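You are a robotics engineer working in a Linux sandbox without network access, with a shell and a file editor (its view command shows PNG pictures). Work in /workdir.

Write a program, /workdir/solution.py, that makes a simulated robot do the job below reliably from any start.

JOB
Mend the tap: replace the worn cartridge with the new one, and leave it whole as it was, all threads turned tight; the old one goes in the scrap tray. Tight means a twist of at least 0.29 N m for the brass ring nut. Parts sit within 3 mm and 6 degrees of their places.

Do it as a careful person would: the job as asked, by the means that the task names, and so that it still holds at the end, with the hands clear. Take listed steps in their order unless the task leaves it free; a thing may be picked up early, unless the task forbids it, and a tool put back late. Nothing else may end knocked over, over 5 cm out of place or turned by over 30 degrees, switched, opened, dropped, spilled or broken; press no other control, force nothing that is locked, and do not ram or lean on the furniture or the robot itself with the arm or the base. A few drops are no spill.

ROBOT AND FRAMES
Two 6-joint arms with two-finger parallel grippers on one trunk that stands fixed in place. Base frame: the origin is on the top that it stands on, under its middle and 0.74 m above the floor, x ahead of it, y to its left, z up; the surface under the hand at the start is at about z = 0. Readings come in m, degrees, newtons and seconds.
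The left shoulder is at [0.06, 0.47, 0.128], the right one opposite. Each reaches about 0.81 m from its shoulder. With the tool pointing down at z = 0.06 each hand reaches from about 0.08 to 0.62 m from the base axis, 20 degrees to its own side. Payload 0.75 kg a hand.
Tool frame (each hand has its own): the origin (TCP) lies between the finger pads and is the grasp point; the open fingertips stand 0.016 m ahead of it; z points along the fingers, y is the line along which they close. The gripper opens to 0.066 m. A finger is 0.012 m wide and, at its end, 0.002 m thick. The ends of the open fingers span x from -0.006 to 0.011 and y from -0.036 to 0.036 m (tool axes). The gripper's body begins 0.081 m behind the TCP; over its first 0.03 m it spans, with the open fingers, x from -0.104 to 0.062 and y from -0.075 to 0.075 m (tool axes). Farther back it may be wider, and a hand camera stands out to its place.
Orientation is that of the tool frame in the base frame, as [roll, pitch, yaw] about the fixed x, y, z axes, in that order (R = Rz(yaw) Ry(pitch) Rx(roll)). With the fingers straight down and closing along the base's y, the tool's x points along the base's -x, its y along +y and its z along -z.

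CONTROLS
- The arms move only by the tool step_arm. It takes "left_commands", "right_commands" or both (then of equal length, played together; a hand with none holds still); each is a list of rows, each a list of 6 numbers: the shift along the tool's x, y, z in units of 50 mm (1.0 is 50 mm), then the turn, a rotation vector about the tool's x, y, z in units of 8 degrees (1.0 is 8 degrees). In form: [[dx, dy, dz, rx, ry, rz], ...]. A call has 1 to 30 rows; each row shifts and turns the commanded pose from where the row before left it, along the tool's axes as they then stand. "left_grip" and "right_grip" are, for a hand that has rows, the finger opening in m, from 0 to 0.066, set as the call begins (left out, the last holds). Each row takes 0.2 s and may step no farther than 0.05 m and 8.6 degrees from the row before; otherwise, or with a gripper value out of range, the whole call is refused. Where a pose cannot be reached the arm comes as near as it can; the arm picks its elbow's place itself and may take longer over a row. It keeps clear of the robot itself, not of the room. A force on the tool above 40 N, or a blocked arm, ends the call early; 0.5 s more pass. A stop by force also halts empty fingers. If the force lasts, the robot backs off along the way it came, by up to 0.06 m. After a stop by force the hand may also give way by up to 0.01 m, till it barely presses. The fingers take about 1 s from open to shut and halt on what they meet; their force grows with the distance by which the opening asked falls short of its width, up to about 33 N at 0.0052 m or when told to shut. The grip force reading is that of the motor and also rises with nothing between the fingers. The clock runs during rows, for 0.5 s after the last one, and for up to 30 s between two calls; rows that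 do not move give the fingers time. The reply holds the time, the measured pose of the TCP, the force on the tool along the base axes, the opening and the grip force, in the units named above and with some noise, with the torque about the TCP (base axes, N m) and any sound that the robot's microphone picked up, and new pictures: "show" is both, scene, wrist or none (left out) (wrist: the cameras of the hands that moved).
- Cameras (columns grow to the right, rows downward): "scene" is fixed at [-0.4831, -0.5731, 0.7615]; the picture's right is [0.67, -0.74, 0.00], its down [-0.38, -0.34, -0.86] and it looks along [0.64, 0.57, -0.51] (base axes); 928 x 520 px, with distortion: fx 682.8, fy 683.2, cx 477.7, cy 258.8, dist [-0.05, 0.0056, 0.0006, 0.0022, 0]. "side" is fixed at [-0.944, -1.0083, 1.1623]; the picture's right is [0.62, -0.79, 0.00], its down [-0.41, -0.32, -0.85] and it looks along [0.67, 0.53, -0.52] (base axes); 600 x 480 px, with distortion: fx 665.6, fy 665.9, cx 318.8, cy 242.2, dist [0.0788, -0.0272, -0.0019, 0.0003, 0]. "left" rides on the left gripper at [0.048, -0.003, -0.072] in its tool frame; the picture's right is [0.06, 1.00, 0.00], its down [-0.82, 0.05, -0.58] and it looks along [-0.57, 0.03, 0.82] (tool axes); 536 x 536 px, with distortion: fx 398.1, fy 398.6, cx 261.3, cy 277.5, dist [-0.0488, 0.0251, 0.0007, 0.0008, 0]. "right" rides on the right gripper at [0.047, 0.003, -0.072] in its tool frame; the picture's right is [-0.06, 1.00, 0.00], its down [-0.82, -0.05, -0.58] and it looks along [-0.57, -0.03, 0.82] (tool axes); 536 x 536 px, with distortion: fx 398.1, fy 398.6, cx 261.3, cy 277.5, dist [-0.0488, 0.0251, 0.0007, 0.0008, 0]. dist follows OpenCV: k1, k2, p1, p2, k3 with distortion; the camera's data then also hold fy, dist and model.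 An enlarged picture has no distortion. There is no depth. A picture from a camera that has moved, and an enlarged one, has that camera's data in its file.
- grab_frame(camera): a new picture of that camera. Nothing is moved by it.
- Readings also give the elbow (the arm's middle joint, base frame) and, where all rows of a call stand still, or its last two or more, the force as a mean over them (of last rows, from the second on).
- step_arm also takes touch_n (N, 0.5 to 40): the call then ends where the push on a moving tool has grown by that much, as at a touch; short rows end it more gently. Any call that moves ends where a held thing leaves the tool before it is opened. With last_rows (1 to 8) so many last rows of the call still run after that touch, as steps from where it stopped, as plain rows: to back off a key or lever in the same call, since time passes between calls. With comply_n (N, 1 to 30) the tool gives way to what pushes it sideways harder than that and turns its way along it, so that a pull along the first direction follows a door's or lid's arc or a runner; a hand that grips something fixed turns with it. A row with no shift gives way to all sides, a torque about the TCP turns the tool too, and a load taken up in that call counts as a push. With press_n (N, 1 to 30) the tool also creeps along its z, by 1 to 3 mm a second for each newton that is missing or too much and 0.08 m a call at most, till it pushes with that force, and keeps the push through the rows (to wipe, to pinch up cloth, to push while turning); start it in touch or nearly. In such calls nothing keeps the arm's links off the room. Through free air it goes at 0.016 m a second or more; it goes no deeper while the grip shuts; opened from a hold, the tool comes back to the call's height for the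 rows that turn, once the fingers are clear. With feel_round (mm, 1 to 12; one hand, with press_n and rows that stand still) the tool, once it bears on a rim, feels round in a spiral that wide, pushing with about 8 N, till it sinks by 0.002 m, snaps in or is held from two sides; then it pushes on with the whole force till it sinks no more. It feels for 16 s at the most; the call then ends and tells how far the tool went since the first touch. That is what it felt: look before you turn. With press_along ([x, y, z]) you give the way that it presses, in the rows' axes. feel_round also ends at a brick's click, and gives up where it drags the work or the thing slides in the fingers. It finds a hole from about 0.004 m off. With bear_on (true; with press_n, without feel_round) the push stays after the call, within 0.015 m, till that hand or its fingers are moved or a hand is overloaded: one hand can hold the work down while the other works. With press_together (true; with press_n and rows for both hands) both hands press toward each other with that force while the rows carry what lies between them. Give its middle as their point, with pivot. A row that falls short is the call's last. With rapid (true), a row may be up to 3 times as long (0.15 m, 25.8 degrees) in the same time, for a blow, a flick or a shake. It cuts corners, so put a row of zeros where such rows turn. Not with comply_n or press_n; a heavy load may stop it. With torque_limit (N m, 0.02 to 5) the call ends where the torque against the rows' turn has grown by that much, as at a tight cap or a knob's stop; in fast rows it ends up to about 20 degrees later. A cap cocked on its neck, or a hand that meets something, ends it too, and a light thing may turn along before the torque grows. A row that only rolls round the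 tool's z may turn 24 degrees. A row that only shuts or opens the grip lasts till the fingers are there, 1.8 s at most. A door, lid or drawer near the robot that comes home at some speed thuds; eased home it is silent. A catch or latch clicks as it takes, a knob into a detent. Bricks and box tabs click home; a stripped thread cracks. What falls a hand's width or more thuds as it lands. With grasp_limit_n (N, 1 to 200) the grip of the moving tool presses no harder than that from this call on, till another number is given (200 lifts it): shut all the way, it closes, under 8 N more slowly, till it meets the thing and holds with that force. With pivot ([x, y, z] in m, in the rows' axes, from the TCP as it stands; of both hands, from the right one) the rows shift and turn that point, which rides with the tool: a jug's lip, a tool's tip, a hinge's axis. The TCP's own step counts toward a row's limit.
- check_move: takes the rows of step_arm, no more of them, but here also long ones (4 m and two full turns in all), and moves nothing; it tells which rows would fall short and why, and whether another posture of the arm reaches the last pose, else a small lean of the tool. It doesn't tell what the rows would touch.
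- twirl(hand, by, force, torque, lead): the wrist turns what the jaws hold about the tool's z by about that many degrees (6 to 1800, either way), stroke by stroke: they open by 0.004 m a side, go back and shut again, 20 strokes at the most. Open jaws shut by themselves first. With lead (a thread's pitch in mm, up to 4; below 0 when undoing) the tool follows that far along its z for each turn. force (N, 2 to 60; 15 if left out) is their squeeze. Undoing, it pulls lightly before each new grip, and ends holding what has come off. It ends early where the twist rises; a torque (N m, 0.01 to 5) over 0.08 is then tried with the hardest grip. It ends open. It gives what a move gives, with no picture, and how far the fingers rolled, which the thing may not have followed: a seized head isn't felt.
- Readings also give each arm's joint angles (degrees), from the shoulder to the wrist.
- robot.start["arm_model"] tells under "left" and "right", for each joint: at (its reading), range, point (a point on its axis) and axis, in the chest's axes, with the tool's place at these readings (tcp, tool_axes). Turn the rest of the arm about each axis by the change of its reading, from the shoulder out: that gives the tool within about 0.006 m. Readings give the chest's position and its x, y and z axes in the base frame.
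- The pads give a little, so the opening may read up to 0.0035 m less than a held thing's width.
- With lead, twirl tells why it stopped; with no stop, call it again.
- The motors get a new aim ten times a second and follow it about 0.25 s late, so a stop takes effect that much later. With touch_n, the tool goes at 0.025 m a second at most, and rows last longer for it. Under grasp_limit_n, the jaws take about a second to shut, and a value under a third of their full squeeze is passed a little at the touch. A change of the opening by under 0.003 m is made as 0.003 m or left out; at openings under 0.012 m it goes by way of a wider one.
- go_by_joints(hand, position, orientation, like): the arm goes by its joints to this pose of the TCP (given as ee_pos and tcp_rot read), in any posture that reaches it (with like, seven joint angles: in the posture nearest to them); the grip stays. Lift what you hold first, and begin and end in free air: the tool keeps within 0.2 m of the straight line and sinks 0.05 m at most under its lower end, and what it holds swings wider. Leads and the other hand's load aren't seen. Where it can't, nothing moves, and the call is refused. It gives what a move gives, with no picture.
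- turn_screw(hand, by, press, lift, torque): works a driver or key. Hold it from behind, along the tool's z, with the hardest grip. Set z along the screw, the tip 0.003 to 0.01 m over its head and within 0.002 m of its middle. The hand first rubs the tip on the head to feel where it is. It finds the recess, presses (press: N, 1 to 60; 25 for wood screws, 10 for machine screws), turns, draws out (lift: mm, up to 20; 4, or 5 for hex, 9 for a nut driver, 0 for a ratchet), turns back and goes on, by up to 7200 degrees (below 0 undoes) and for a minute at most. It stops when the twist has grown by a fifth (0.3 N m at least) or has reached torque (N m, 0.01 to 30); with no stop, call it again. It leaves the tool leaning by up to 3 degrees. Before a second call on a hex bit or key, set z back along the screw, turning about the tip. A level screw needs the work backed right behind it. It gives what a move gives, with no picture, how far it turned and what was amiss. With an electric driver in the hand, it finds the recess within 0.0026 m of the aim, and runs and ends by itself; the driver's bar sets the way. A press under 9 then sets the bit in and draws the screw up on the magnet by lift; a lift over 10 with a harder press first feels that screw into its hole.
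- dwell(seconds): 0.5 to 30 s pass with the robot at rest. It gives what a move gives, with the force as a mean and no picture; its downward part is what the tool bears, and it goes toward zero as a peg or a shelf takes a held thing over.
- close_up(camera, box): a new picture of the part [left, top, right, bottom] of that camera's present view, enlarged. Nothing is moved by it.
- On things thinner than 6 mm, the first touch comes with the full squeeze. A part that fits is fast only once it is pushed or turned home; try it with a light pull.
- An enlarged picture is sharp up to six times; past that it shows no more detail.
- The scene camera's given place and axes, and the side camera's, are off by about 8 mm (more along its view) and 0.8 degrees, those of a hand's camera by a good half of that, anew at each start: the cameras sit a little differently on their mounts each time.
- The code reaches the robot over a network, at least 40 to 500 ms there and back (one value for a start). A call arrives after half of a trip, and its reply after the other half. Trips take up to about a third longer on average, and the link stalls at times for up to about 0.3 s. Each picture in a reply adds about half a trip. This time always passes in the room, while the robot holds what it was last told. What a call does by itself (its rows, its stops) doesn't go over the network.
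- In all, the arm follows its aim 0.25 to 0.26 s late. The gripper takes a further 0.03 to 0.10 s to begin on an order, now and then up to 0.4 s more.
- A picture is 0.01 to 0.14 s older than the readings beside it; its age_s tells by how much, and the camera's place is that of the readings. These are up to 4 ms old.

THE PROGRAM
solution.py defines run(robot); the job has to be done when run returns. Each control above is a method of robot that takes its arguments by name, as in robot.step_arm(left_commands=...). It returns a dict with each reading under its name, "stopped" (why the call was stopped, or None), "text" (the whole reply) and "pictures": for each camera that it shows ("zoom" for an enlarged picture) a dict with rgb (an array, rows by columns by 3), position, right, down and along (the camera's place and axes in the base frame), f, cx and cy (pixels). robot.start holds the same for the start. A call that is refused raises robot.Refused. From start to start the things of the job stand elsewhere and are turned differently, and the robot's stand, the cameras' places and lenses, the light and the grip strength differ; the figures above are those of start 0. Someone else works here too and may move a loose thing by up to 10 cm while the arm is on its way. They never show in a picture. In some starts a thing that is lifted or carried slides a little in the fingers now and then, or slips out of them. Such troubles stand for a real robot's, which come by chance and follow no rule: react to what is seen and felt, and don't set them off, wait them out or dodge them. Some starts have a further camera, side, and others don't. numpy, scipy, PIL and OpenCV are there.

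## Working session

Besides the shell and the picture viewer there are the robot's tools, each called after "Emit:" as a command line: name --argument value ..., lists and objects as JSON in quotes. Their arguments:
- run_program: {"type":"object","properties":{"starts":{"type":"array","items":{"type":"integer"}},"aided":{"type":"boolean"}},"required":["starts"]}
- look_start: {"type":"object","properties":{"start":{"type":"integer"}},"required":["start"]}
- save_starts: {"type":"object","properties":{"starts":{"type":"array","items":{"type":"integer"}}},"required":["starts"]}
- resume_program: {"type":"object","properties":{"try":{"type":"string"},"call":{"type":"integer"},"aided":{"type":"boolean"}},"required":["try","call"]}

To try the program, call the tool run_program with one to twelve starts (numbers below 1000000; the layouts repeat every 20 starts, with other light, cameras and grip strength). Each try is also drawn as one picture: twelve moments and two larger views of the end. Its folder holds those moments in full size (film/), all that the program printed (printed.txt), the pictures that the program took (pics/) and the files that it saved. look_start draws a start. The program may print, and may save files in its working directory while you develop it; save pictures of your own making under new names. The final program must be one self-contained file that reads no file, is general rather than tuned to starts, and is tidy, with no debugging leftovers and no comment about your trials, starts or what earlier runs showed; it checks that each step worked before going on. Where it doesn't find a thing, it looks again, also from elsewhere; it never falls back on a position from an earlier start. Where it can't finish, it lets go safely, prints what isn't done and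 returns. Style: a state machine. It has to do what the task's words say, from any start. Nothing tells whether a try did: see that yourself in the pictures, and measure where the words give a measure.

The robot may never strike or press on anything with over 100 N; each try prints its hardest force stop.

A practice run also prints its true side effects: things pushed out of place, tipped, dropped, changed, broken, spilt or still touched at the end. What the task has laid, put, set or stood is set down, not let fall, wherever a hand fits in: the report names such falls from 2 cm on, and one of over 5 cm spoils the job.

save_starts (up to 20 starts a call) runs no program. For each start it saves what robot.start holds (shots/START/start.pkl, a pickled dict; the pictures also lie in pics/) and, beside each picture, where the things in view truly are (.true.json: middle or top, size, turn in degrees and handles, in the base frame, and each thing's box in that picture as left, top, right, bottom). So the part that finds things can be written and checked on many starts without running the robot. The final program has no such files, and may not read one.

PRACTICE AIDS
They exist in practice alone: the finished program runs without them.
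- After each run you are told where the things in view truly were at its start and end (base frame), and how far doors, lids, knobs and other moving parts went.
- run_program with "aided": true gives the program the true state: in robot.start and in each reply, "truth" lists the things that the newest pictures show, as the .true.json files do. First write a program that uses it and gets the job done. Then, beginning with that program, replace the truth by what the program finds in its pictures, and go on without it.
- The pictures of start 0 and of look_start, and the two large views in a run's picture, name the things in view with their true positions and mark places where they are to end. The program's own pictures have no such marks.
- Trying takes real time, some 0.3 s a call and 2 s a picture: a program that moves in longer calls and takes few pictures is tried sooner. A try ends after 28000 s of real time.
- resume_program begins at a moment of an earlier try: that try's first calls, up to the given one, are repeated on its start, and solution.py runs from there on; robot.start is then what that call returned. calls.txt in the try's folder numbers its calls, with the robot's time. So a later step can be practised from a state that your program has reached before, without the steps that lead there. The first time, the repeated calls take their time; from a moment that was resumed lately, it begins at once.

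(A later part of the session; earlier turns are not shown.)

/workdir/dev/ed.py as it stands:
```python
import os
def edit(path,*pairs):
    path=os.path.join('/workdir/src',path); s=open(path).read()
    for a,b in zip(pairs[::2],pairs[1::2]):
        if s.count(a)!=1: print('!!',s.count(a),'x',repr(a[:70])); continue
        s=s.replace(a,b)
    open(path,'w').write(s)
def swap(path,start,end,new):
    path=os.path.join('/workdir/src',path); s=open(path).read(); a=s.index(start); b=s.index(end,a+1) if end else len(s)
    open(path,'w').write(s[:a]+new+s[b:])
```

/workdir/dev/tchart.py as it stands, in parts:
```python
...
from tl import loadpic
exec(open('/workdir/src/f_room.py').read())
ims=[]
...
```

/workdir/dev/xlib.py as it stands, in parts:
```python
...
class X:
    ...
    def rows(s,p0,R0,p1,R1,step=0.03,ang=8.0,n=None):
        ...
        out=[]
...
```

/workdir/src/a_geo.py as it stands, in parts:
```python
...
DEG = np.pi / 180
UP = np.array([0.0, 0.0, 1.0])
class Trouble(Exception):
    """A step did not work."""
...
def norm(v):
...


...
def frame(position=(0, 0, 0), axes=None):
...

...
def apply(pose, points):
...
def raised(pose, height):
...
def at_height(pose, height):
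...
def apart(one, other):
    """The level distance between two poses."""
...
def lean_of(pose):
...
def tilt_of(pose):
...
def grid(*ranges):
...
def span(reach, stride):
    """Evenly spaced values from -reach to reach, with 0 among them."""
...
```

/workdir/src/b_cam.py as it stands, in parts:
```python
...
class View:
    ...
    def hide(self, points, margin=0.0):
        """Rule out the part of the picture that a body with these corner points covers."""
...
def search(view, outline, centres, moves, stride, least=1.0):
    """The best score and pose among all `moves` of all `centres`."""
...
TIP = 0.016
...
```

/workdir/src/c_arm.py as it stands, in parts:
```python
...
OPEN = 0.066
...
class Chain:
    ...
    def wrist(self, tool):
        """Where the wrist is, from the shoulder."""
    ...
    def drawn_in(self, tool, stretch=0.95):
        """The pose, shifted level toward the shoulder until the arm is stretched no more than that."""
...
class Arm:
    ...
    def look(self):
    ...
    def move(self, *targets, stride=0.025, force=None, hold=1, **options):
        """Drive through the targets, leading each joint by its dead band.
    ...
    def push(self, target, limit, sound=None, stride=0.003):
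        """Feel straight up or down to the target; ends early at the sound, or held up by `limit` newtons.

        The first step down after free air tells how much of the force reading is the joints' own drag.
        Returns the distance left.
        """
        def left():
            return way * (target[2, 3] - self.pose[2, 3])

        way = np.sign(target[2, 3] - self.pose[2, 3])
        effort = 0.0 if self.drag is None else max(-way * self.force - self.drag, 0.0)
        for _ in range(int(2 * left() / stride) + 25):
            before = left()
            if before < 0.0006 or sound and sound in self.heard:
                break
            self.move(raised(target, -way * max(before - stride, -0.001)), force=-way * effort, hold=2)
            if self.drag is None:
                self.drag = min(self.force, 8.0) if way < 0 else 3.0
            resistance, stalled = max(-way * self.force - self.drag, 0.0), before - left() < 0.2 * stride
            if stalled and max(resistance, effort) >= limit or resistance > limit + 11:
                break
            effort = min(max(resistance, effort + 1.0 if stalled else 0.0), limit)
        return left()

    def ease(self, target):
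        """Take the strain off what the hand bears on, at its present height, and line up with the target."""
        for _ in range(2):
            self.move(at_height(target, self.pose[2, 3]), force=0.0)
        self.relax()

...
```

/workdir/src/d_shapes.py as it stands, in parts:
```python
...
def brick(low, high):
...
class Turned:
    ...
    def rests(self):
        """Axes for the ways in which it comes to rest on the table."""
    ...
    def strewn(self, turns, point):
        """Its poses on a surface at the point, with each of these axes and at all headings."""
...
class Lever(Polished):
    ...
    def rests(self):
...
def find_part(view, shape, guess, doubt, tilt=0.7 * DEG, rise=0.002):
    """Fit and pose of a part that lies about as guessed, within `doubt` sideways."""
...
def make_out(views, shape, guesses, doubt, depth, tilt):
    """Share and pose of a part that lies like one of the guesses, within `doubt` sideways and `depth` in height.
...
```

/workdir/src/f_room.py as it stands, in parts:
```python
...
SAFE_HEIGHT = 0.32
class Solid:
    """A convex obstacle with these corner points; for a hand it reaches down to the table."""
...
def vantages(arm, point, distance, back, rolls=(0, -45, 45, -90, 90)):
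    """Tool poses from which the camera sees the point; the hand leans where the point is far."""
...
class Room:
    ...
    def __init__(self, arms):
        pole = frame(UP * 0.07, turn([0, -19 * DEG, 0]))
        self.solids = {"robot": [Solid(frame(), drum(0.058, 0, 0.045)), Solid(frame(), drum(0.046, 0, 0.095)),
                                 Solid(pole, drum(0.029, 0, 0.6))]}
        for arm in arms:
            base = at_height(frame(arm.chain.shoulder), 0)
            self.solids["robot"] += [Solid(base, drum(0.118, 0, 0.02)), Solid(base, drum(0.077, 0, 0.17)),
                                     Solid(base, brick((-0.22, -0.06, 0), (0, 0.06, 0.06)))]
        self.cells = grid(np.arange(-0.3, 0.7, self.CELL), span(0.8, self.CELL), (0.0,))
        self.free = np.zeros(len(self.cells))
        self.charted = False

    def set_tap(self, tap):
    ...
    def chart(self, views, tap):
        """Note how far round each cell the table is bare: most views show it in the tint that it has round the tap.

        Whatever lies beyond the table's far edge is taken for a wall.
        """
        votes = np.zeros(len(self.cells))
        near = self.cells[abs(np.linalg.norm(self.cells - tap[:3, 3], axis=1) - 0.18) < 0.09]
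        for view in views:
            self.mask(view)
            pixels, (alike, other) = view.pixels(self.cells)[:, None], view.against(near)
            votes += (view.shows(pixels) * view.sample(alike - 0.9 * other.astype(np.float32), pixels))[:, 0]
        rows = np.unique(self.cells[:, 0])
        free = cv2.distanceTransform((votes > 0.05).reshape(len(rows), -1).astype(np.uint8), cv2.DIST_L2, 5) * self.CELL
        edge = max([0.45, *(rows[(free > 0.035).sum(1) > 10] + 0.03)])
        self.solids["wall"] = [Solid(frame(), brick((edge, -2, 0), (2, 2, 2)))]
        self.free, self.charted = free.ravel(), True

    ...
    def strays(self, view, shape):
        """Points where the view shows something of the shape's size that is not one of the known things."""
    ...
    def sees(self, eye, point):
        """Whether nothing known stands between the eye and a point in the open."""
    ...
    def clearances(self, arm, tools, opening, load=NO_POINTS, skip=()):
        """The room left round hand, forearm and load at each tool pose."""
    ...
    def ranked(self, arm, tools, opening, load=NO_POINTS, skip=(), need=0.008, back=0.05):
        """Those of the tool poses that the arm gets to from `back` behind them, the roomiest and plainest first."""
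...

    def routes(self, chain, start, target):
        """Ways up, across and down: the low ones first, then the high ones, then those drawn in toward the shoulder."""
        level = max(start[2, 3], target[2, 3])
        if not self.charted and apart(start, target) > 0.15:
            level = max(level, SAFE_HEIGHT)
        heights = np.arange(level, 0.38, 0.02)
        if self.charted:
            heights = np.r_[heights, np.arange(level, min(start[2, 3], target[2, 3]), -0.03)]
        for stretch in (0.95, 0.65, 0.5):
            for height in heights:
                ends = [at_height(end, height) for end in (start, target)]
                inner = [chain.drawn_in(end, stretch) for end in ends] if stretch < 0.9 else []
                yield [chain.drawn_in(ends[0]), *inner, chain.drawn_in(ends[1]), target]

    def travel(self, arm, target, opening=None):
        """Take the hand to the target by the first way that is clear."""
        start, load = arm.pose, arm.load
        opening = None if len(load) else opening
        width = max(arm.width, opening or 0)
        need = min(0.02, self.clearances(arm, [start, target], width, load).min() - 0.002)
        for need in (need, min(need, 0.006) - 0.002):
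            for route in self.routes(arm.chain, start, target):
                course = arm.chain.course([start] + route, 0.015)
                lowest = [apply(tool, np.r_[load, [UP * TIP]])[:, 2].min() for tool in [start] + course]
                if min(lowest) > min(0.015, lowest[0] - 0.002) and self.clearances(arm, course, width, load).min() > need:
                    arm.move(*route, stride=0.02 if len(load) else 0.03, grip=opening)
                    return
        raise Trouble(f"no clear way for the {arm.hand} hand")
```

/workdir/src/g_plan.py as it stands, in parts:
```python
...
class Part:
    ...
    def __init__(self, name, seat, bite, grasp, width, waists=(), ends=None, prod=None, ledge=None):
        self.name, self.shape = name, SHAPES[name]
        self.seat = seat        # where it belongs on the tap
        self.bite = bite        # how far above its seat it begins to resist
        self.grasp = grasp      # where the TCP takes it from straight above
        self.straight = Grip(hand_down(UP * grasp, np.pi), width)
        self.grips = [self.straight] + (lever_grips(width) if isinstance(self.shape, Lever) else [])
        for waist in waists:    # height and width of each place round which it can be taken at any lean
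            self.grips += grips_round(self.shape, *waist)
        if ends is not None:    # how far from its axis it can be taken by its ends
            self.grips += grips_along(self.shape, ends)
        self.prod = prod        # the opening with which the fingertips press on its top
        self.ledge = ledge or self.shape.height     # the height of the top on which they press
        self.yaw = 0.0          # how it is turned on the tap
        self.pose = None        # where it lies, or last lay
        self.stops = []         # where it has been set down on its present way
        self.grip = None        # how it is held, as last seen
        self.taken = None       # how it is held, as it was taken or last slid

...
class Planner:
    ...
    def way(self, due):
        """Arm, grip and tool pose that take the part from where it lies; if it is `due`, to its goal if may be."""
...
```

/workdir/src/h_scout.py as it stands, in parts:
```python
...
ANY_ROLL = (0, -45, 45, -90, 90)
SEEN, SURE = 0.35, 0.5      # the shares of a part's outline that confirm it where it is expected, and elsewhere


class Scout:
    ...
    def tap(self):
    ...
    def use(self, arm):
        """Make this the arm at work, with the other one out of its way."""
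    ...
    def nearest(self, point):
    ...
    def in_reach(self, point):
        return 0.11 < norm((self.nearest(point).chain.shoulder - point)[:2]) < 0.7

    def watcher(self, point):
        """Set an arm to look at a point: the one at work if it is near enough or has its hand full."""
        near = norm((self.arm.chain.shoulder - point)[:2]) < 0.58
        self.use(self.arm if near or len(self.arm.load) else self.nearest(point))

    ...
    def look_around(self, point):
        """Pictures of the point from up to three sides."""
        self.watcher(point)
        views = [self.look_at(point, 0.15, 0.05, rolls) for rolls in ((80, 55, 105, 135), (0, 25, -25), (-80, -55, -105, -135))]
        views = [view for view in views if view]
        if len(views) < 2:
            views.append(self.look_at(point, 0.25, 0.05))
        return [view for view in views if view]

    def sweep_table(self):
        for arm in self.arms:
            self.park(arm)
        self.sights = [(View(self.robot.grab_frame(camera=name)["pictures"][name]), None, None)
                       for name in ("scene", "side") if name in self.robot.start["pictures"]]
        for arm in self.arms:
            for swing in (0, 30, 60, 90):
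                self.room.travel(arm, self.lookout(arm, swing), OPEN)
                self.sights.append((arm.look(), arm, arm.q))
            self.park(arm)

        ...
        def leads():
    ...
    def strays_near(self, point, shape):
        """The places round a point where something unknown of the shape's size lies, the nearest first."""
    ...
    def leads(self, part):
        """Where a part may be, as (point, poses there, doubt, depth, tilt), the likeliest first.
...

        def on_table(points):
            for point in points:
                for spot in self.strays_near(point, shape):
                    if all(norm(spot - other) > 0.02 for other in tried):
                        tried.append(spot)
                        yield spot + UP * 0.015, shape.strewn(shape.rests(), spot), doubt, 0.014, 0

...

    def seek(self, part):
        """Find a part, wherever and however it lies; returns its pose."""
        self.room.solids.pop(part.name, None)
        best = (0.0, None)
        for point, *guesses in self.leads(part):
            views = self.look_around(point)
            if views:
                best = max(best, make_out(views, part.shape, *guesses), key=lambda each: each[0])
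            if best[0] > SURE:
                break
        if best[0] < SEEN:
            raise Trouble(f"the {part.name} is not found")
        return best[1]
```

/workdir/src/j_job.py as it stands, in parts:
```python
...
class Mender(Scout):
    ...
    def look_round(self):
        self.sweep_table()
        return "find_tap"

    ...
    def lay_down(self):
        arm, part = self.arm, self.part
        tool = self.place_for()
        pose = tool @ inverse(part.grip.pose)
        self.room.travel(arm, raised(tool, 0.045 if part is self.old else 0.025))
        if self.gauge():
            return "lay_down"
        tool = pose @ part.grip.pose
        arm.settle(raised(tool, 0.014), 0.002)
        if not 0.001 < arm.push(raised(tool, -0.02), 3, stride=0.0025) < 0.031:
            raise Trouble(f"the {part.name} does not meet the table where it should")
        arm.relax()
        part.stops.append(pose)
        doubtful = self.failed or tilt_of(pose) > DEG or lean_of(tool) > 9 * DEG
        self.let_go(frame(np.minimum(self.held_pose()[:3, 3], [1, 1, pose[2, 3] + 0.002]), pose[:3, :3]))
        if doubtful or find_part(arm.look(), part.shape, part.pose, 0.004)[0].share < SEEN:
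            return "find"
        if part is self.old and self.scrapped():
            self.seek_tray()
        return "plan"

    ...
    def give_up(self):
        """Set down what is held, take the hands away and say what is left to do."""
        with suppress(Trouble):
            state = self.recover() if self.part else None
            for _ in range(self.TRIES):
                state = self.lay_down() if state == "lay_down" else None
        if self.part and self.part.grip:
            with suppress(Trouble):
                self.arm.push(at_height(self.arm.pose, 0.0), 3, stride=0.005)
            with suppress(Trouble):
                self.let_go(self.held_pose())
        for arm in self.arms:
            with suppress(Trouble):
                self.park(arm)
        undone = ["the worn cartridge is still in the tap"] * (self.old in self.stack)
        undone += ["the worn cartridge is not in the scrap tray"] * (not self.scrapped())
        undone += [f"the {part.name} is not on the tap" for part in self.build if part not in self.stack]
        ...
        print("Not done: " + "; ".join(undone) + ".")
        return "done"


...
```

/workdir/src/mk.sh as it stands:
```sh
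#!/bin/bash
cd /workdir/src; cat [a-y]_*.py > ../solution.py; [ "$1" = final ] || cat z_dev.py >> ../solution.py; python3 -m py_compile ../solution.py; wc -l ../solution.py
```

```bash
cd /workdir; PYTHONPATH=/workdir/dev python3 - <<'E'
from ed import *
swap('c_arm.py','        way = np.sign(target[2, 3] - self.pose[2, 3])\n','    def ease(self','''        way = np.sign(target[2, 3] - self.pose[2, 3])
        effort = 0.0 if self.drag is None else max(-way * self.force - self.drag - 4, 0.0)
        for _ in range(int(2 * left() / stride) + 30):
            before = left()
            if before < 0.0006 or sound and sound in self.heard:
                break
            self.move(raised(target, -way * max(before - stride, -0.001)), force=-way * effort, hold=2)
            if self.drag is None:
                self.drag = min(self.force, 8.0) if way < 0 else 3.0
            resistance, stalled = max(-way * self.force - self.drag, 0.0), before - left() < 0.2 * stride
            if stalled and (resistance >= limit or effort >= limit + 4) or resistance > limit + 9:
                break
            effort = min(max(resistance, effort + 1.0 if stalled else 0.0), effort + 2.5)
        return left()

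''')
swap('f_room.py','    def routes(self, chain, start, target):',None,'''    def routes(self, chain, start, target):
        """Ways up, across and down: the low ones first, then the high ones, then those drawn in toward the shoulder."""
        level = max(start[2, 3], target[2, 3])
        if not self.charted and apart(start, target) > 0.15:
            level = max(level, SAFE_HEIGHT)
        heights = np.arange(level, 0.38, 0.02)
        if self.charted:
            heights = np.r_[heights, np.arange(level, min(start[2, 3], target[2, 3]), -0.03)]
        for stretch in (0.95, 0.65, 0.5):
            for height in heights:
                ends = [at_height(end, height) for end in (start, target)]
                inner = [chain.drawn_in(end, stretch) for end in ends] if stretch < 0.9 else []
                yield [start, chain.drawn_in(ends[0]), *inner, chain.drawn_in(ends[1]), target]

    @staticmethod
    def climbs(chain, end):
        """Ways from a pose up to the safe height that step aside first, the shortest first."""
        for step in sorted(grid(span(0.12, 0.04), span(0.12, 0.04), (0.0, 0.04, 0.1)), key=norm):
            aside = chain.drawn_in(frame(step) @ end)
            if norm(chain.wrist(aside)[:2]) > 0.16:
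                yield [end, aside, chain.drawn_in(at_height(aside, SAFE_HEIGHT + 0.02))]

    def travel(self, arm, target, opening=None):
        """Take the hand to the target by the first way that is clear."""
        def clear(route):
            course = arm.chain.course(route, 0.015)
            lowest = [apply(tool, np.r_[load, [UP * TIP]])[:, 2].min() for tool in route[:1] + course]
            return min(lowest) > min(0.015, lowest[0] - 0.002) \\
                and self.clearances(arm, course, width, load).min() > need

        def detours():
            up, down = (next(filter(clear, self.climbs(arm.chain, end)), None) for end in (start, target))
            for stretch in (0.95, 0.65, 0.5) if up and down else ():
                yield up + [arm.chain.drawn_in(way[-1], stretch) for way in (up, down)] + down[::-1]

        start, load = arm.pose, arm.load
        opening = None if len(load) else opening
        width = max(arm.width, opening or 0)
        roomy = min(0.02, self.clearances(arm, [start, target], width, load).min() - 0.002)
        for need in (roomy, min(roomy, 0.006) - 0.002):
            for routes in (self.routes(arm.chain, start, target), detours()):
                for route in filter(clear, routes):
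                    arm.move(*route[1:], stride=0.02 if len(load) else 0.03, grip=opening)
                    return
        raise Trouble(f"no clear way for the {arm.hand} hand")


''')
swap('h_scout.py','    def watcher(self, point):','    def sweep_table(self):','''    def outlooks(self, arm, point, distance, back, rolls=ANY_ROLL):
        """The tool poses from which the arm can look at the point, the best first."""
        tools = vantages(arm, point, distance, back, rolls)
        return list(self.room.ranked(arm, tools, OPEN, arm.load, need=0.02, back=0))

    def watcher(self, point, distance):
        """Set an arm to look at a point: the one at work, unless the other can do so much better."""
        def fitness(arm):
            return len(self.outlooks(arm, point, distance, 0.04)) * (1 + (arm is self.arm)) + (arm is self.arm)

        if not len(self.arm.load):
            self.use(max(self.arms, key=fitness))

    def look_at(self, point, distance, back, rolls=ANY_ROLL):
        """A picture of the point by the arm at work, or None if it has no way to see it."""
        arm = self.arm
        tools = self.outlooks(arm, point, distance, back, rolls)
        if not tools:
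            return None
        tool = next((tool for tool in tools if self.room.sees((tool @ arm.mount)[:3, 3], point)), tools[0])
        self.room.travel(arm, tool, OPEN)
        view = arm.look()
        view.hide(apply(arm.pose, arm.load))
        return view

    def look_around(self, point):
        """Pictures of the point from up to three sides."""
        self.watcher(point, 0.15)
        sides = ((80, 55, 105, 135), (0, 25, -25), (-80, -55, -105, -135))
        views = [view for view in (self.look_at(point, 0.15, 0.05, rolls) for rolls in sides) if view]
        if len(views) < 2:
            views.append(self.look_at(point, 0.25, 0.05))
        return [view for view in views if view]

''')
edit('h_scout.py','''            self.watcher(point)
            view = self.look_at(point, 0.25, 0.02, rolls)''','''            self.watcher(point, 0.25)
            view = self.look_at(point, 0.25, 0.02, rolls)''',
'''        self.watcher(point)
        view = self.look_at(point, 0.24, 0.04)
        spots = [spot * [1, 1, 0] for spot in (self.room.strays(view, shape) if view else [])]
''','''        self.watcher(point, 0.24)
        view = self.look_at(point, 0.24, 0.04)
        spots = [spot * [1, 1, 0] for spot in (self.room.strays(view, shape) if view else [point])]
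''',
'''SEEN, SURE = 0.35, 0.5      # the shares of a part's outline that confirm it where it is expected, and elsewhere
''','''# The shares of a part's outline that confirm it where it is expected, make a place worth a try, and settle a search.
SEEN, LIKELY, SURE = 0.35, 0.42, 0.58
''',
'''        return 0.11 < norm((self.nearest(point).chain.shoulder - point)[:2]) < 0.7
''','''        return 0.11 < norm((self.nearest(point).chain.shoulder - point)[:2]) < 0.7 and point[0] < self.room.wall
''')
swap('h_scout.py','        def on_table(points):','        self.sweep_table()\n        yield from on_table(self.gl','''        def lying(spot):
            return spot + UP * 0.015, shape.strewn(shape.rests(), spot), doubt, 0.014, 0

        def on_table(points):
            for point in points:
                for spot in self.strays_near(point, shape):
                    if all(norm(spot - other) > 0.02 for other in tried):
                        tried.append(spot)
                        yield lying(spot)

        if part.pose is not None:
            last = apply(part.pose, shape.middle) * [1, 1, 0]
            if shape.lowest(part.pose) < 0.01:
                yield lying(last)
            yield from on_table([last])
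''')
swap('h_scout.py','    def seek(self, part):',None,'''    def seek(self, part):
        """Find a part, wherever and however it lies; returns its pose. A doubtful place is offered only once."""
        def middle(pose):
            return apply(pose, part.shape.middle)

        self.room.solids.pop(part.name, None)
        doubtful = []
        for point, *guesses in self.leads(part):
            views = self.look_around(point)
            share, pose = make_out(views, part.shape, *guesses) if views else (0.0, None)
            if share > SURE:
                return pose
            if share > LIKELY and all(norm(middle(pose) - middle(other)) > 0.02 for other in part.guesses):
                doubtful.append((share, pose))
        if not doubtful:
            raise Trouble(f"the {part.name} is not found")
        part.guesses.append(max(doubtful, key=lambda each: each[0])[1])
        return part.guesses[-1]


''')
edit('g_plan.py','''        self.grip = None        # how''','''        self.guesses = []       # the doubtful poses at which it has been tried for
        self.grip = None        # how''')
edit('f_room.py','''        edge = max([0.45, *(rows[(free > 0.035).sum(1) > 10] + 0.03)])
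        self.solids["wall"] = [Solid(frame(), brick((edge, -2, 0), (2, 2, 2)))]
''','''        self.wall = max([0.45, *(rows[(free > 0.035).sum(1) > 10] + 0.03)])
        self.solids["wall"] = [Solid(frame(), brick((self.wall, -2, 0), (2, 2, 2)))]
''','''        self.charted = False
''','''        self.charted, self.wall = False, np.inf
''')
edit('j_job.py','''raised(tool, -0.02), 3, stride=0.0025) < 0.031''','''raised(tool, -0.02), 4, stride=0.0025) < 0.031''',
'''        doubtful = self.failed or tilt_of(pose) > DEG or lean_of(tool) > 9 * DEG
''','''        enough = SURE if self.failed or lean_of(tool) > 9 * DEG else SEEN
''',
'''        if doubtful or find_part(arm.look(), part.shape, part.pose, 0.004)[0].share < SEEN:''',
'''        if tilt_of(pose) > DEG or find_part(arm.look(), part.shape, part.pose, 0.004)[0].share < enough:''',
'self.arm.push(at_height(self.arm.pose, 0.0), 3,','self.arm.push(at_height(self.arm.pose, 0.0), 4,')
E
src/mk.sh; python3 dev/smoke.py | tail -3; cat dev/smoke.py | head -40;  cat dev/tfall.py
```

```text
2402 ../solution.py
# runs solution.py against a frozen robot, to catch plain crashes
import pickle,runpy,os,signal
os.makedirs('/tmp/smoke',exist_ok=True); os.chdir('/tmp/smoke')
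st=pickle.load(open('/workdir/shots/0/start.pkl','rb'))
class R:
    start=st
    class Refused(Exception): pass
    def step_arm(s,**k): return dict(st,stopped=None)
    def grab_frame(s,camera): return dict(st)
signal.alarm(40); signal.signal(signal.SIGALRM,lambda *a:(print('ran 40 s'),os._exit(0)))
runpy.run_path('/workdir/solution.py')['run'](R())
import sys; A=sys.argv[1:]
exec(open('/workdir/dev/tplan.py').read().split("if __name__")[0])
import copy
rng=np.random.default_rng(int(A[0]))
for trial in range(int(A[1])):
    k=int(rng.integers(20)); M=setup(k); order=M.stack[::-1]; n=int(rng.integers(7))
    if len(A)>2: n=int(A[2])
    try:
        for i in range(min(n,6)): step(M)
        if n==6:
            while not M.scrapped(): step(M)
    except Trouble as e: print(k,'setup',e); continue
    p=M.part=M.next_part()
    if p in M.stack: M.stack.remove(p)
    M.room.solids.pop(p.name); rests=p.shape.rests()
    for _ in range(1000):
        pt=M.tap[:3,3]+np.r_[rng.normal(0,.12,2),0]; pose=upright(pt,rng.uniform(0,6.28))@p.shape.resting(rests[rng.integers(len(rests))])
        if M.room.distances(apply(pose,p.shape.hull)).min()>0.001: break
    M.put(p,pose); out=[]; t0=time.time(); gap=0
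    M.room.solids.pop(p.name); gap=M.room.distances(apply(pose,p.shape.hull),(),0.2).min(); M.put(p,pose)
    M.next_part=lambda:p
    try:
        while len(out)<7:
            s=pick(M)
            if M.fit_to_go_on(): out.append(s+' OK'); break
            out.append(s+lay(M))
            if p is M.old and M.scrapped(): out.append('OK'); break
    except Trouble as e: out.append('TROUBLE %s'%e)
    print(k,p.name,pt[:2]*100,'tilt %.0f gap %.0f'%(tilt_of(pose)/DEG,gap*1e3),'%.0fs'%(time.time()-t0),' | '.join(out),flush=True)
```

```bash
cd /workdir; PYTHONPATH=/workdir/dev python3 - <<'E'
from ed import *
edit('f_room.py','max([0.45, *(rows','max([tap[0, 3] + 0.35, *(rows',
'''    def travel(self, arm, target, opening=None):
        """Take the hand to the target by the first way that is clear."""
''','''    def route(self, arm, target, opening=None):
        """The first clear way of the hand to the target, or None."""
''','''        opening = None if len(load) else opening
        width = max(arm.width, opening or 0)
''','''        width = arm.width if len(load) else max(arm.width, opening or 0)
''','''                    arm.move(*route[1:], stride=0.02 if len(load) else 0.03, grip=opening)
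                    return
        raise Trouble(f"no clear way for the {arm.hand} hand")
''','''                    return route[1:]
        return None

    def travel(self, arm, target, opening=None):
        """Take the hand to the target; if it is empty, with that opening."""
        route = self.route(arm, target, opening)
        if route is None:
            raise Trouble(f"there is no clear way for the {arm.hand} hand")
        if len(arm.load):
            arm.move(*route, stride=0.02)
        else:
            arm.move(*route, stride=0.03, grip=opening)
''')
edit('h_scout.py','''        if not tools:
            return None
        tool = next((tool for tool in tools if self.room.sees((tool @ arm.mount)[:3, 3], point)), tools[0])
''','''        tools.sort(key=lambda tool: not self.room.sees((tool @ arm.mount)[:3, 3], point))
        tool = next((tool for tool in tools[:4] if self.room.route(arm, tool, OPEN)), None)
        if tool is None:
            return None
''')
E
src/mk.sh; python3 dev/smoke.py | tail -3; f=$(grep -l "MADE OUT .90, 91, 92. 180" runs/02[68]*/log.txt); echo $f; grep -B22 "MADE OUT .90, 91, 92. 180" $f | cut -c1-170 | grep -v step; timeout 400 python3 dev/tplan.py nominal 10 16 3 8| cut -c1-250
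```

```text
2411 ../solution.py
runs/028_start23/log.txt
    ! t1110 None ['heard: snap']
    push to 127.3 (18, 'snap', 0.002) left 5.4 [  0.9   0.1 132.7] tilt[ 0.2 -0.5] hd-60 F 19.9 held [  1.1  -0.1 100.4] tilt[-0.1  0.2] hd120
    grip 66 -> 65.5 0.0
== inspect dome t1116 cpu37
    part#87 0.92 d [0.6 0.3 0.7] [0.  0.  0.7] at [  0.6   0.3 100.7] tilt[0. 0.] hd1 tilt 0 [([0.27, 0.05, 0.12], 0.1, -123.0, 0)]
== pick_up lever t1116 cpu37
  WAY left grip 0 lean 0 (x+0.00 y+0.00) from tilt 0 cpu37
    travel left [-104.2  217.1   84.9] tilt[0.1 0.2] hd-46 t1120
    part#88 0.15 d [  3.8 -18.8  -0.7] [-0.   0.  -3.7] at [-92.7 201.1  -0.1] tilt[-0.  0.] hd131 tilt 0 [([0.219, 0.198, 0.017], 0.0, 47.0, 0)]
== find lever t1120 cpu37
    travel left [-103.5  234.4  240.2] tilt[ 0.2 -0.3] hd-60 t1122
    strays#89 [array([209. , 203.5])]
    travel left [-104.6  159.4  162.7] tilt[-0.2 -0.2] hd-6 t1126
    travel left [-85.3 199.5 165.7] tilt[ 0.1 -0. ] hd-62 t1129
    travel left [-38.2 204.3 164.8] tilt[0.1 0.1] hd-116 t1132
  MADE OUT [90, 91, 92] 180 0.74 [210.7 204.2  16.5] tilt 0 cpu 6 [([0.219, 0.198, 0.017], 0)]
10 left 4s butt:>l[ 5. 28.] leve:>l[20.  2.] dome:>l[-2. 28.] whit:>l[26. 68.] ring:stroke220 >l[-10.  31.] worn:>l[  4. -10.] t6 l6 worn:<r>r[ 12. -19.] new :<lON ring:<lON whit:<lON dome:<lON leve:<lON butt:<lON
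16 left 3s butt:>l[13. 26.] leve:>l[23. 61.] dome:>l[ 6. 28.] whit:>l[-2. 29.] ring:stroke220 >l[25. 69.] worn:>l[16.  0.] worn:<r>r[ 12. -14.] new :<lON ring:<lON whit:<lON dome:<lON leve:<lON butt:<lON
3 left 4s butt:>l[21. 16.] leve:>l[17. 27.] dome:>l[14. 19.] whit:>l[31. 17.] ring:stroke220 >l[26. 28.] worn:>l[9. 6.] worn:<r>r[ 14. -13.] new :<l l12>l[ 6. 21.] t0 l12 new :<lON ring:<lON whit:<lON dome:<lON leve:<lON butt:<lON
8 left 2s butt:>l[16. 13.] leve:>l[12. 24.] dome:>l[ 9. 16.] whit:>l[22. 23.] ring:stroke220 >l[ 4. 23.] worn:>l[11. -7.] worn:<r>r[ 34. -11.] new :<lON ring:<lON whit:<lON dome:<lON leve:<lON butt:<lON
```

Emit:
run_program --starts '[10,30,36,37,24,26,27]' --aided true

```text
start 10: the program ran to its end; ended at 1183 s after 743 calls; force stops 0; side effects: none; picture: runs/029_start10/film.png
truly, at the start (base frame, m): new cartridge middle [0.101, -0.023, 0.038], turned 1.0 degrees; chrome dome middle [0.07, 0.15, 0.12], turned -90.0 degrees; tap lever middle [0.033, 0.15, 0.157], turned -90.0 degrees; red index button middle [0.07, 0.15, 0.168], turned -90.0 degrees; scrap tray top [0.119, -0.186, 0.004], turned -54.0 degrees; tap leaflet middle [0.29, 0.335, 0.133], turned -101.0 degrees
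truly, at the end (base frame, m): new cartridge middle [0.07, 0.15, 0.12], turned -44.0 degrees; chrome dome middle [0.07, 0.15, 0.12], turned 59.0 degrees; tap lever middle [0.033, 0.151, 0.157], turned -91.0 degrees; red index button middle [0.07, 0.15, 0.168], turned 134.0 degrees; worn cartridge middle [0.114, -0.191, 0.042], turned 16.0 degrees; scrap tray top [0.119, -0.186, 0.004], turned -54.0 degrees; tap leaflet middle [0.29, 0.335, 0.133], turned -101.0 degrees
The tap is mended and the worn cartridge is in the scrap tray.

start 30: the program ran to its end; ended at 722 s after 369 calls; force stops 5, the hardest at 45 N; side effects: none; picture: runs/029_start30/film.png
truly, at the start (base frame, m): new cartridge middle [0.101, -0.023, 0.038], turned 1.0 degrees; chrome dome middle [0.07, 0.15, 0.12], turned -90.0 degrees; tap lever middle [0.033, 0.15, 0.157], turned -90.0 degrees; red index button middle [0.07, 0.15, 0.168], turned -90.0 degrees; scrap tray top [0.119, -0.186, 0.004], turned -54.0 degrees; tap leaflet middle [0.29, 0.335, 0.133], turned -101.0 degrees
truly, at the end (base frame, m): new cartridge middle [0.101, -0.023, 0.038], turned 1.0 degrees; white limit ring middle [0.189, 0.631, 0.005], turned 89.0 degrees; chrome dome middle [0.194, 0.01, 0.02], turned -120.0 degrees; tap lever middle [-0.041, 0.282, 0.017], turned -45.0 degrees; red index button middle [0.066, 0.281, 0.008], turned -45.0 degrees; worn cartridge middle [0.131, -0.214, 0.042], turned 3.0 degrees; scrap tray top [0.119, -0.185, 0.004], turned -54.0 degrees; tap leaflet middle [0.29, 0.335, 0.133], turned -101.0 degrees; scrap tray middle [0.119, -0.185, 0.015], turned -54.0 degrees
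lay_down: the right arm was stopped: stopped in row 2 (right hand): the force on the tool passed its limit at 41 N (the readings are from after the stop); the commanded pose is now the measured one
lay_down: the right arm was stopped: stopped in row 2 (right hand): the force on the tool passed its limit at 42 N (the readings are from after the stop); the commanded pose is now the measured one
lay_down: the right arm was stopped: stopped in row 2 (right hand): the force on the tool passed its limit at 40 N (the readings are from after the stop); the commanded pose is now the measured one
lay_down: the right arm was stopped: stopped in row 2 (right hand): the force on the tool passed its limit at 43 N (the readings are from after the stop); the commanded pose is now the measured one
Not done: the worn cartridge is not in the scrap tray; the new cartridge is not on the tap; the ring nut is not on the tap; the white ring is not on the tap; the dome is not on the tap; the lever is not on the tap; the button is not on the tap.

start 36: the program ran to its end; ended at 687 s after 381 calls; force stops 0; side effects: none; picture: runs/029_start36/film.png
truly, at the start (base frame, m): new cartridge middle [0.088, 0.007, 0.038], turned 142.0 degrees; chrome dome middle [0.07, 0.15, 0.12], turned -90.0 degrees; tap lever middle [0.033, 0.15, 0.157], turned -90.0 degrees; red index button middle [0.07, 0.15, 0.168], turned -90.0 degrees; scrap tray top [0.12, -0.144, 0.004], turned -83.0 degrees; tap leaflet middle [0.311, 0.277, 0.133], turned -80.0 degrees
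truly, at the end (base frame, m): new cartridge middle [0.088, 0.007, 0.038], turned 142.0 degrees; white limit ring middle [0.209, 0.58, 0.005], turned 76.0 degrees; chrome dome middle [0.189, 0.022, 0.02], turned -75.0 degrees; tap lever middle [-0.038, 0.283, 0.017], turned -44.0 degrees; red index button middle [0.109, 0.261, 0.008], turned 75.0 degrees; worn cartridge middle [0.116, -0.164, 0.042], turned -128.0 degrees; scrap tray top [0.12, -0.144, 0.004], turned -83.0 degrees; tap leaflet middle [0.311, 0.277, 0.133], turned -80.0 degrees
pick_up: the fingers do not have the worn cartridge
lay_down: the worn cartridge does not meet the table where it should
lay_down: the worn cartridge does not meet the table where it should
lay_down: the worn cartridge does not meet the table where it should
lay_down: the worn cartridge does not meet the table where it should
Not done: the new cartridge is not on the tap; the ring nut is not on the tap; the white ring is not on the tap; the dome is not on the tap; the lever is not on the tap; the button is not on the tap.

start 37: the program ran to its end; ended at 1462 s after 848 calls; force stops 0; side effects: none; picture: runs/029_start37/film.png
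truly, at the start (base frame, m): new cartridge middle [0.21, 0.066, 0.038], turned 82.0 degrees; chrome dome middle [0.32, 0.1, 0.12], turned -90.0 degrees; tap lever middle [0.283, 0.1, 0.157], turned -90.0 degrees; red index button middle [0.32, 0.1, 0.168], turned -90.0 degrees; scrap tray top [0.183, -0.075, 0.004], turned -118.0 degrees; tap leaflet middle [0.546, 0.356, 0.133], turned -89.0 degrees; scrap tray middle [0.183, -0.075, 0.015], turned -118.0 degrees
truly, at the end (base frame, m): new cartridge middle [0.32, 0.1, 0.12], turned -31.0 degrees; chrome dome middle [0.32, 0.1, 0.12], turned -92.0 degrees; tap lever middle [0.283, 0.1, 0.157], turned -91.0 degrees; red index button middle [0.32, 0.1, 0.168], turned -92.0 degrees; worn cartridge middle [0.181, -0.075, 0.042], turned -92.0 degrees; scrap tray top [0.183, -0.075, 0.004], turned -118.0 degrees; tap leaflet middle [0.546, 0.356, 0.133], turned -89.0 degrees
The tap is mended and the worn cartridge is in the scrap tray.

start 24: the program ran to its end; ended at 1314 s after 817 calls; force stops 0; side effects: none; picture: runs/029_start24/film.png
truly, at the start (base frame, m): new cartridge middle [0.425, -0.004, 0.038], turned 91.0 degrees; chrome dome middle [0.32, 0.1, 0.12], turned -90.0 degrees; tap lever middle [0.283, 0.1, 0.157], turned -90.0 degrees; red index button middle [0.32, 0.1, 0.168], turned -90.0 degrees; scrap tray top [0.211, -0.121, 0.004], turned -111.0 degrees; scrap tray middle [0.211, -0.121, 0.015], turned -111.0 degrees; tap leaflet middle [0.494, 0.382, 0.133], turned -81.0 degrees
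truly, at the end (base frame, m): new cartridge middle [0.32, 0.101, 0.12], turned 67.0 degrees; chrome dome middle [0.32, 0.1, 0.12], turned -93.0 degrees; tap lever middle [0.283, 0.1, 0.157], turned -90.0 degrees; red index button middle [0.32, 0.1, 0.168], turned -91.0 degrees; worn cartridge middle [0.208, -0.125, 0.042], turned -134.0 degrees; scrap tray top [0.211, -0.121, 0.004], turned -111.0 degrees; tap leaflet middle [0.494, 0.382, 0.133], turned -81.0 degrees
The tap is mended and the worn cartridge is in the scrap tray.

start 26: the program ran to its end; ended at 1159 s after 736 calls; force stops 0; side effects: none; picture: runs/029_start26/film.png
truly, at the start (base frame, m): new cartridge middle [0.239, -0.045, 0.038], turned -59.0 degrees; chrome dome middle [0.27, 0.15, 0.12], turned -90.0 degrees; tap lever middle [0.233, 0.15, 0.157], turned -90.0 degrees; red index button middle [0.27, 0.15, 0.168], turned -90.0 degrees; scrap tray top [0.198, -0.177, 0.004], turned -121.0 degrees; scrap tray middle [0.198, -0.177, 0.015], turned -121.0 degrees; tap leaflet middle [0.479, 0.378, 0.133], turned -70.0 degrees
truly, at the end (base frame, m): new cartridge middle [0.27, 0.15, 0.12], turned -49.0 degrees; chrome dome middle [0.27, 0.15, 0.12], turned 63.0 degrees; tap lever middle [0.233, 0.15, 0.157], turned -90.0 degrees; red index button middle [0.27, 0.15, 0.168], turned 32.0 degrees; worn cartridge middle [0.197, -0.18, 0.042], turned -114.0 degrees; scrap tray top [0.198, -0.177, 0.004], turned -121.0 degrees; tap leaflet middle [0.479, 0.378, 0.133], turned -70.0 degrees; scrap tray middle [0.198, -0.177, 0.015], turned -121.0 degrees
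The tap is mended and the worn cartridge is in the scrap tray.

start 27: the program ran to its end; ended at 1178 s after 718 calls; force stops 0; side effects: none; picture: runs/029_start27/film.png
truly, at the start (base frame, m): new cartridge middle [0.264, -0.049, 0.038], turned 7.0 degrees; chrome dome middle [0.27, 0.15, 0.12], turned -90.0 degrees; tap lever middle [0.233, 0.15, 0.157], turned -90.0 degrees; red index button middle [0.27, 0.15, 0.168], turned -90.0 degrees; scrap tray top [0.118, -0.162, 0.004], turned -105.0 degrees; tap leaflet middle [0.55, 0.36, 0.133], turned -74.0 degrees; scrap tray middle [0.118, -0.162, 0.015], turned -105.0 degrees
truly, at the end (base frame, m): new cartridge middle [0.27, 0.15, 0.12], turned -131.0 degrees; chrome dome middle [0.27, 0.15, 0.12], turned -91.0 degrees; tap lever middle [0.233, 0.151, 0.157], turned -91.0 degrees; red index button middle [0.27, 0.15, 0.168], turned -91.0 degrees; worn cartridge middle [0.118, -0.164, 0.042], turned -105.0 degrees; scrap tray top [0.118, -0.162, 0.004], turned -105.0 degrees; tap leaflet middle [0.55, 0.36, 0.133], turned -74.0 degrees
The tap is mended and the worn cartridge is in the scrap tray.
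```

```bash
cd /workdir; for r in 30 36; do sed -n '/== lay_down worn/,$p' runs/029_start$r/log.txt | grep -v "      step" | cut -c1-165 | head -62; echo -----; done
```

```text
== lay_down worn cartridge t568 cpu27
  PLACE left [280.9  -0.3  56.7] lean 1 (x-0.02 y+0.00) tilt 0 cpu27
    travel left [ 205.4 -154.1  111.6] tilt[ 1.3 -1.1] hd-16 t574
    held#49 0.62 SLID d [-2.2 -0.1 -0.3] [ 0.  -2.8  0.3] tilt 4 [([0.276, -0.004, 0.092], 0.053, -15.0, 4)]
== lay_down worn cartridge t574 cpu27
  PLACE left [280.3  -0.2  55.7] lean 3 (x+0.05 y+0.00) tilt 0 cpu27
    travel left [ 202.9 -150.8  102.8] tilt[-2.   1.6] hd-46 t578
    held#50 0.76  d [-0.2 -0.1  0.8] [0.2 0.4 0.4] tilt 1 [([0.272, -0.001, 0.083], 0.045, -46.0, 1)]
    settle [ 205.1 -150.7   72.5] tilt[-1.5  1.9] hd-45 miss [ 1.  -0.8  2. ]
    push to 36.5 (4,) left 20.7 [ 205.6 -150.7   57.2] tilt[-1.5  1.5] hd-45 F 11.1 held [ 205.8 -151.3    0.7] tilt[-0.1  0.4] hd135
    grip 45 -> 44.5 0.0
    part#51 0.82 d [0.1 0.3 0.5] [0.  0.  0.4] at [ 206.  -150.9    1.2] tilt[-0. -0.] hd135 tilt 0 [([0.275, 0.0, 0.038], 0.0, -45.0, 0)]
== pick_up worn cartridge t596 cpu28
  WAY right grip 0 lean 0 (x+0.00 y-0.00) from tilt 0 cpu28
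    travel left [226.7 315.4 330.5] tilt[ 1. -1.] hd-1 t605
    travel right [ 206.6 -153.3  127. ] tilt[ 0.4 -0.3] hd30 t611
    part#52 0.76 d [1.8 2.4 5.2] [-0.  -0.  -0.1] at [ 207.7 -148.9    5.9] tilt[-0. -0.] hd-151 tilt 0 [([0.275, 0.0, 0.038], 0.0, -45.0, 0)]
    settle [ 207.7 -149.4  110.2] tilt[ 0.3 -0.1] hd30 miss [-0.  -0.5 -0.7]
    part#53 0.82 d [-0.2  1.   2.2] [-0.  -0.  -0.4] at [ 207.6 -147.9    8.1] tilt[-0. -0.] hd-151 tilt 0 [([0.275, 0.0, 0.038], 0.0, -45.0, 0)]
    settle [ 208.2 -148.   113.4] tilt[-0.  -0.3] hd29 miss [ 0.6 -0.1  0.3]
    settle [ 208.4 -148.    84.7] tilt[0.2 0.1] hd29 miss [ 0.8 -0.1  0.6]
    settle [ 207.4 -147.6   63.8] tilt[ 0.1 -0. ] hd29 miss [-0.1  0.2 -0.4]
    grip 0 -> 22.4 33.1
    held#54 0.69  d [-3.4 -0.1 -0.5] [ 0.2  0.8 -0.2] tilt 2 [([0.276, -0.002, 0.062], 0.024, -44.0, 0)]
== lay_down worn cartridge t626 cpu29
    travel right [  54.4 -358.9  250.2] tilt[0.  0.2] hd73 t632
    find_tray (np.float64(0.68), array([ 138.1, -193.3]), 36)
  PLACE right [ 137.1 -197.4   59.1] lean 1 (x-0.01 y+0.00) tilt 0 cpu29
    travel right [  60.7 -344.7  103. ] tilt[-0.1  0.5] hd74 t636
    held#56 0.73  d [-3.1 -0.1 -0.4] [ 0.3  1.1 -0.1] tilt 1 [([0.125, -0.209, 0.068], 0.03, 1.0, 0)]
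    ! t644 stopped in row 2 (right hand): the force on the tool passed its limit at 41 N (the readings are from after the stop); the commanded pose is now the measur
    FORGET [0.  0.2 0.5 0.  0.2 0.1] [ 72.8  -9.2 135.6   2.3  54.3  -1.9]
TROUBLE lay_down: the right arm was stopped: stopped in row 2 (right hand): the force on the tool passed its limit at 41 N (the readings are from after the stop); th
== recover worn cartridge t644 cpu30
    grip 0 -> 22.3 33.7
== lay_down worn cartridge t648 cpu30
    travel right [  55.4 -361.9  249.5] tilt[0.1 0. ] hd74 t651
    find_tray (np.float64(0.71), array([ 138.1, -193.3]), 36)
  PLACE right [ 137.1 -197.4   59.2] lean 1 (x-0.02 y+0.00) tilt 0 cpu30
    travel right [  60.8 -345.5  103. ] tilt[0. 1.] hd74 t655
    held#58 0.67  d [-2.5  0.1 -3.8] [ 0.1  0.3 -0.1] tilt 1 [([0.125, -0.209, 0.069], 0.031, 1.0, 0)]
    ! t660 stopped in row 2 (right hand): the force on the tool passed its limit at 42 N (the readings are from after the stop); the commanded pose is now the measur
    FORGET [-0.2  0.5  0.6  0.1 -0.3 -0.1] [ 73.1  -8.5 134.8   2.1  54.8  -1.4]
TROUBLE lay_down: the right arm was stopped: stopped in row 2 (right hand): the force on the tool passed its limit at 42 N (the readings are from after the stop); th
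== recover worn cartridge t660 cpu31
    grip 0 -> 22.6 32.8
== lay_down worn cartridge t664 cpu31
    travel right [  55.2 -361.5  248.7] tilt[0.1 0.1] hd74 t667
    find_tray (np.float64(0.71), array([ 138.1, -193.3]), 36)
  PLACE right [ 137.5 -196.    55.8] lean 0 (x-0.00 y+0.00) tilt 0 cpu31
    travel right [  60.3 -344.2   98.8] tilt[0.  0.1] hd74 t671
    held#60 0.64  d [-2.9  0.2 -3.8] [ 0.  -0.1 -0.2] tilt 0 [([0.124, -0.209, 0.066], 0.028, 1.0, 1)]
    ! t676 stopped in row 2 (right hand): the force on the tool passed its limit at 40 N (the readings are from after the stop); the commanded pose is now the measur
    FORGET [ 0.1  0.4  0.6  0.  -0.3 -0. ] [ 72.9  -8.4 134.8   2.1  55.6  -1.3]
TROUBLE lay_down: the right arm was stopped: stopped in row 2 (right hand): the force on the tool passed its limit at 40 N (the readings are from after the stop); th
== recover worn cartridge t676 cpu32
    grip 0 -> 22.6 32.4
== lay_down worn cartridge t680 cpu32
    travel right [  55.4 -361.3  249.4] tilt[0.3 0.1] hd74 t683
    find_tray (np.float64(0.71), array([ 138.1, -193.3]), 36)
  PLACE right [ 137.5 -196.    55.8] lean 0 (x+0.00 y+0.00) tilt 0 cpu32
    travel right [  58.8 -343.9  100.1] tilt[-0.3 -0.4] hd74 t687
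-----
== lay_down worn cartridge t525 cpu27
  PLACE left [240.3 -40.6  55.2] lean 3 (x+0.06 y+0.00) tilt 0 cpu27
    travel left [ 172.  -189.7  107.9] tilt[-0.2  2.3] hd-75 t530
    held#50 0.72  d [-0.3  0.   0.8] [0.  0.3 0.1] tilt 1 [([0.242, -0.039, 0.09], 0.053, -75.0, 0)]
    settle [ 169.3 -185.6   70.3] tilt[-0.8  2.8] hd-74 miss [0.2 1.4 0.3]
    push to 36.1 (4,) left 19.0 [ 169.2 -186.9   55.1] tilt[-0.6  2.9] hd-74 F 14.9 held [ 169.1 -186.8   -1. ] tilt[0. 0.] hd105
    grip 45 -> 44.8 0.0
    part#51 0.83 d [-0.2  0.3  0.5] [-0.   0.   0.5] at [ 168.5 -185.7   -0.4] tilt[ 0. -0.] hd105 tilt 0 [([0.239, -0.035, 0.038], 0.0, -74.0, 0)]
== pick_up worn cartridge t545 cpu27
  WAY right grip 0 lean 0 (x+0.00 y-0.00) from tilt 0 cpu27
    travel left [231.1 319.1 333. ] tilt[ 0.7 -0.8] hd-1 t552
    travel right [ 169.6 -185.1  123.6] tilt[ 0.4 -0.4] hd106 t558
    part#52 0.48 d [ 0.6  9.1 -0.9] [-0.   0.   0.2] at [ 169.3 -177.    -1.8] tilt[ 0. -0.] hd-75 tilt 0 [([0.239, -0.035, 0.038], 0.0, -74.0, 0)]
    settle [ 169.9 -177.4  103.8] tilt[ 0.1 -0.1] hd105 miss [ 0.7 -0.4  0.5]
    part#53 0.53 d [0.2 0.1 2. ] [ 0. -0. -0.] at [ 169.5 -176.9    0.3] tilt[ 0. -0.] hd-75 tilt 0 [([0.239, -0.035, 0.038], 0.0, -74.0, 0)]
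    settle [ 169.9 -177.4  103.8] tilt[ 0.1 -0.1] hd105 miss [ 0.4 -0.5 -1.5]
    settle [ 169.4 -176.3   76.1] tilt[-0.1  0.3] hd105 miss [-0.1  0.6 -0.2]
    settle [ 169.1 -176.9   56.1] tilt[-0.   0.3] hd105 miss [-0.5 -0.  -0.1]
    grip 0 -> 33.6 31.0
TROUBLE pick_up: the fingers do not have the worn cartridge t567
== recover worn cartridge t567 cpu28
    grip 56 -> 55.6 0.1
== find worn cartridge t571 cpu28
    travel right [ 196.4 -218.1  164.1] tilt[-0.1 -0. ] hd122 t574
    travel right [ 150.5 -224.2  164.4] tilt[0.2 0.1] hd68 t577
    travel right [ 119.3 -187.4  165.9] tilt[0.  0.1] hd13 t580
  MADE OUT [54, 55, 56] 46 0.79 [237.7 -35.3  43.5] tilt 0 cpu 1 [([0.237, -0.035, 0.038], 0)]
== pick_up worn cartridge t580 cpu30
  WAY right grip 0 lean 0 (x-0.00 y+0.00) from tilt 0 cpu30
    travel right [ 168.  -182.2  133.2] tilt[0.3 0.1] hd128 t586
    part#57 0.70 d [1.  0.2 1.1] [ 0.   0.  -0.1] at [ 167.7 -182.     7.1] tilt[0. 0.] hd-52 tilt 0 [([0.237, -0.035, 0.038], 0.0, -74.0, 0)]
    settle [ 168.1 -182.3  112.6] tilt[0.1 0.3] hd128 miss [ 0.4 -0.2  0.4]
    part#58 0.79 d [0.3 1.7 0.1] [0.  0.  0.6] at [ 168.  -180.3    7.2] tilt[0. 0.] hd-51 tilt 0 [([0.237, -0.035, 0.038], 0.0, -74.0, 0)]
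    settle [ 168.9 -181.   112.6] tilt[-0.  -0.2] hd128 miss [ 0.9 -0.7  0.4]
    settle [ 168.6 -179.8   83.5] tilt[-0.1 -0.1] hd129 miss [0.5 0.5 0.3]
    settle [ 168.1 -180.7   63.7] tilt[-0. -0.] hd129 miss [ 0.1 -0.4  0.5]
    grip 0 -> 22.4 30.9
    held#59 0.72  d [-2.5  0.2 -0.1] [-0.6 -0.1  0.3] tilt 1 [([0.234, -0.036, 0.064], 0.026, -74.0, 0)]
== lay_down worn cartridge t600 cpu30
    travel right [  39.9 -314.   248.5] tilt[-0.  -0.3] hd80 t605
    find_tray (np.float64(0.71), array([ 118.7, -150.2]), -84)
  PLACE right [ 117.5 -153.2   61. ] lean 1 (x+0.00 y-0.01) tilt 0 cpu31
    travel right [  49.2 -300.6  104.3] tilt[ 0.7 -0.6] hd75 t608
    held#61 0.71  d [-2.3  0.1 -0.1] [-0.5  0.   0.2] tilt 1 [([0.118, -0.161, 0.072], 0.035, -128.0, 1)]
    settle [  48.1 -299.4   74.9] tilt[ 0.8 -0.2] hd75 miss [ 1.6  0.6 -0. ]
    push to 41.0 (4,) left 31.9 [  47.6 -298.9   72.9] tilt[0.7 0.4] hd75 F 13.2 held [  48.9 -295.5   15.9] tilt[-0.1 -0.5] hd-105
TROUBLE lay_down: the worn cartridge does not meet the table where it should t613
== recover worn cartridge t613 cpu31
    grip 0 -> 22.4 31.2
== lay_down worn cartridge t616 cpu31
    travel right [  40.8 -317.8  251.1] tilt[0.  0.2] hd80 t619
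    find_tray (np.float64(0.67), array([ 118.7, -150.2]), -84)
  PLACE right [ 117.5 -153.1   61. ] lean 1 (x-0.00 y-0.01) tilt 0 cpu32
    travel right [  48.5 -299.9  105.6] tilt[ 0.5 -0.3] hd75 t623
    held#63 0.67  d [-3.  -0.4  0.4] [-0.1  0.4  0.8] tilt 1 [([0.118, -0.16, 0.074], 0.036, -129.0, 0)]
    settle [  46.8 -300.1   75.3] tilt[0.1 0.4] hd76 miss [ 0.6  0.9 -0.2]
    push to 41.5 (4,) left 31.9 [  46.8 -300.9   73.4] tilt[0.1 0.5] hd76 F 12.9 held [  48.3 -296.7   15.9] tilt[ 0.1 -0.2] hd-105
TROUBLE lay_down: the worn cartridge does not meet the table where it should t628
== recover worn cartridge t628 cpu32
    grip 0 -> 22.4 31.2
== lay_down worn cartridge t631 cpu32
    travel right [  41.4 -317.8  250.3] tilt[-0.1  0.2] hd80 t634
-----
```

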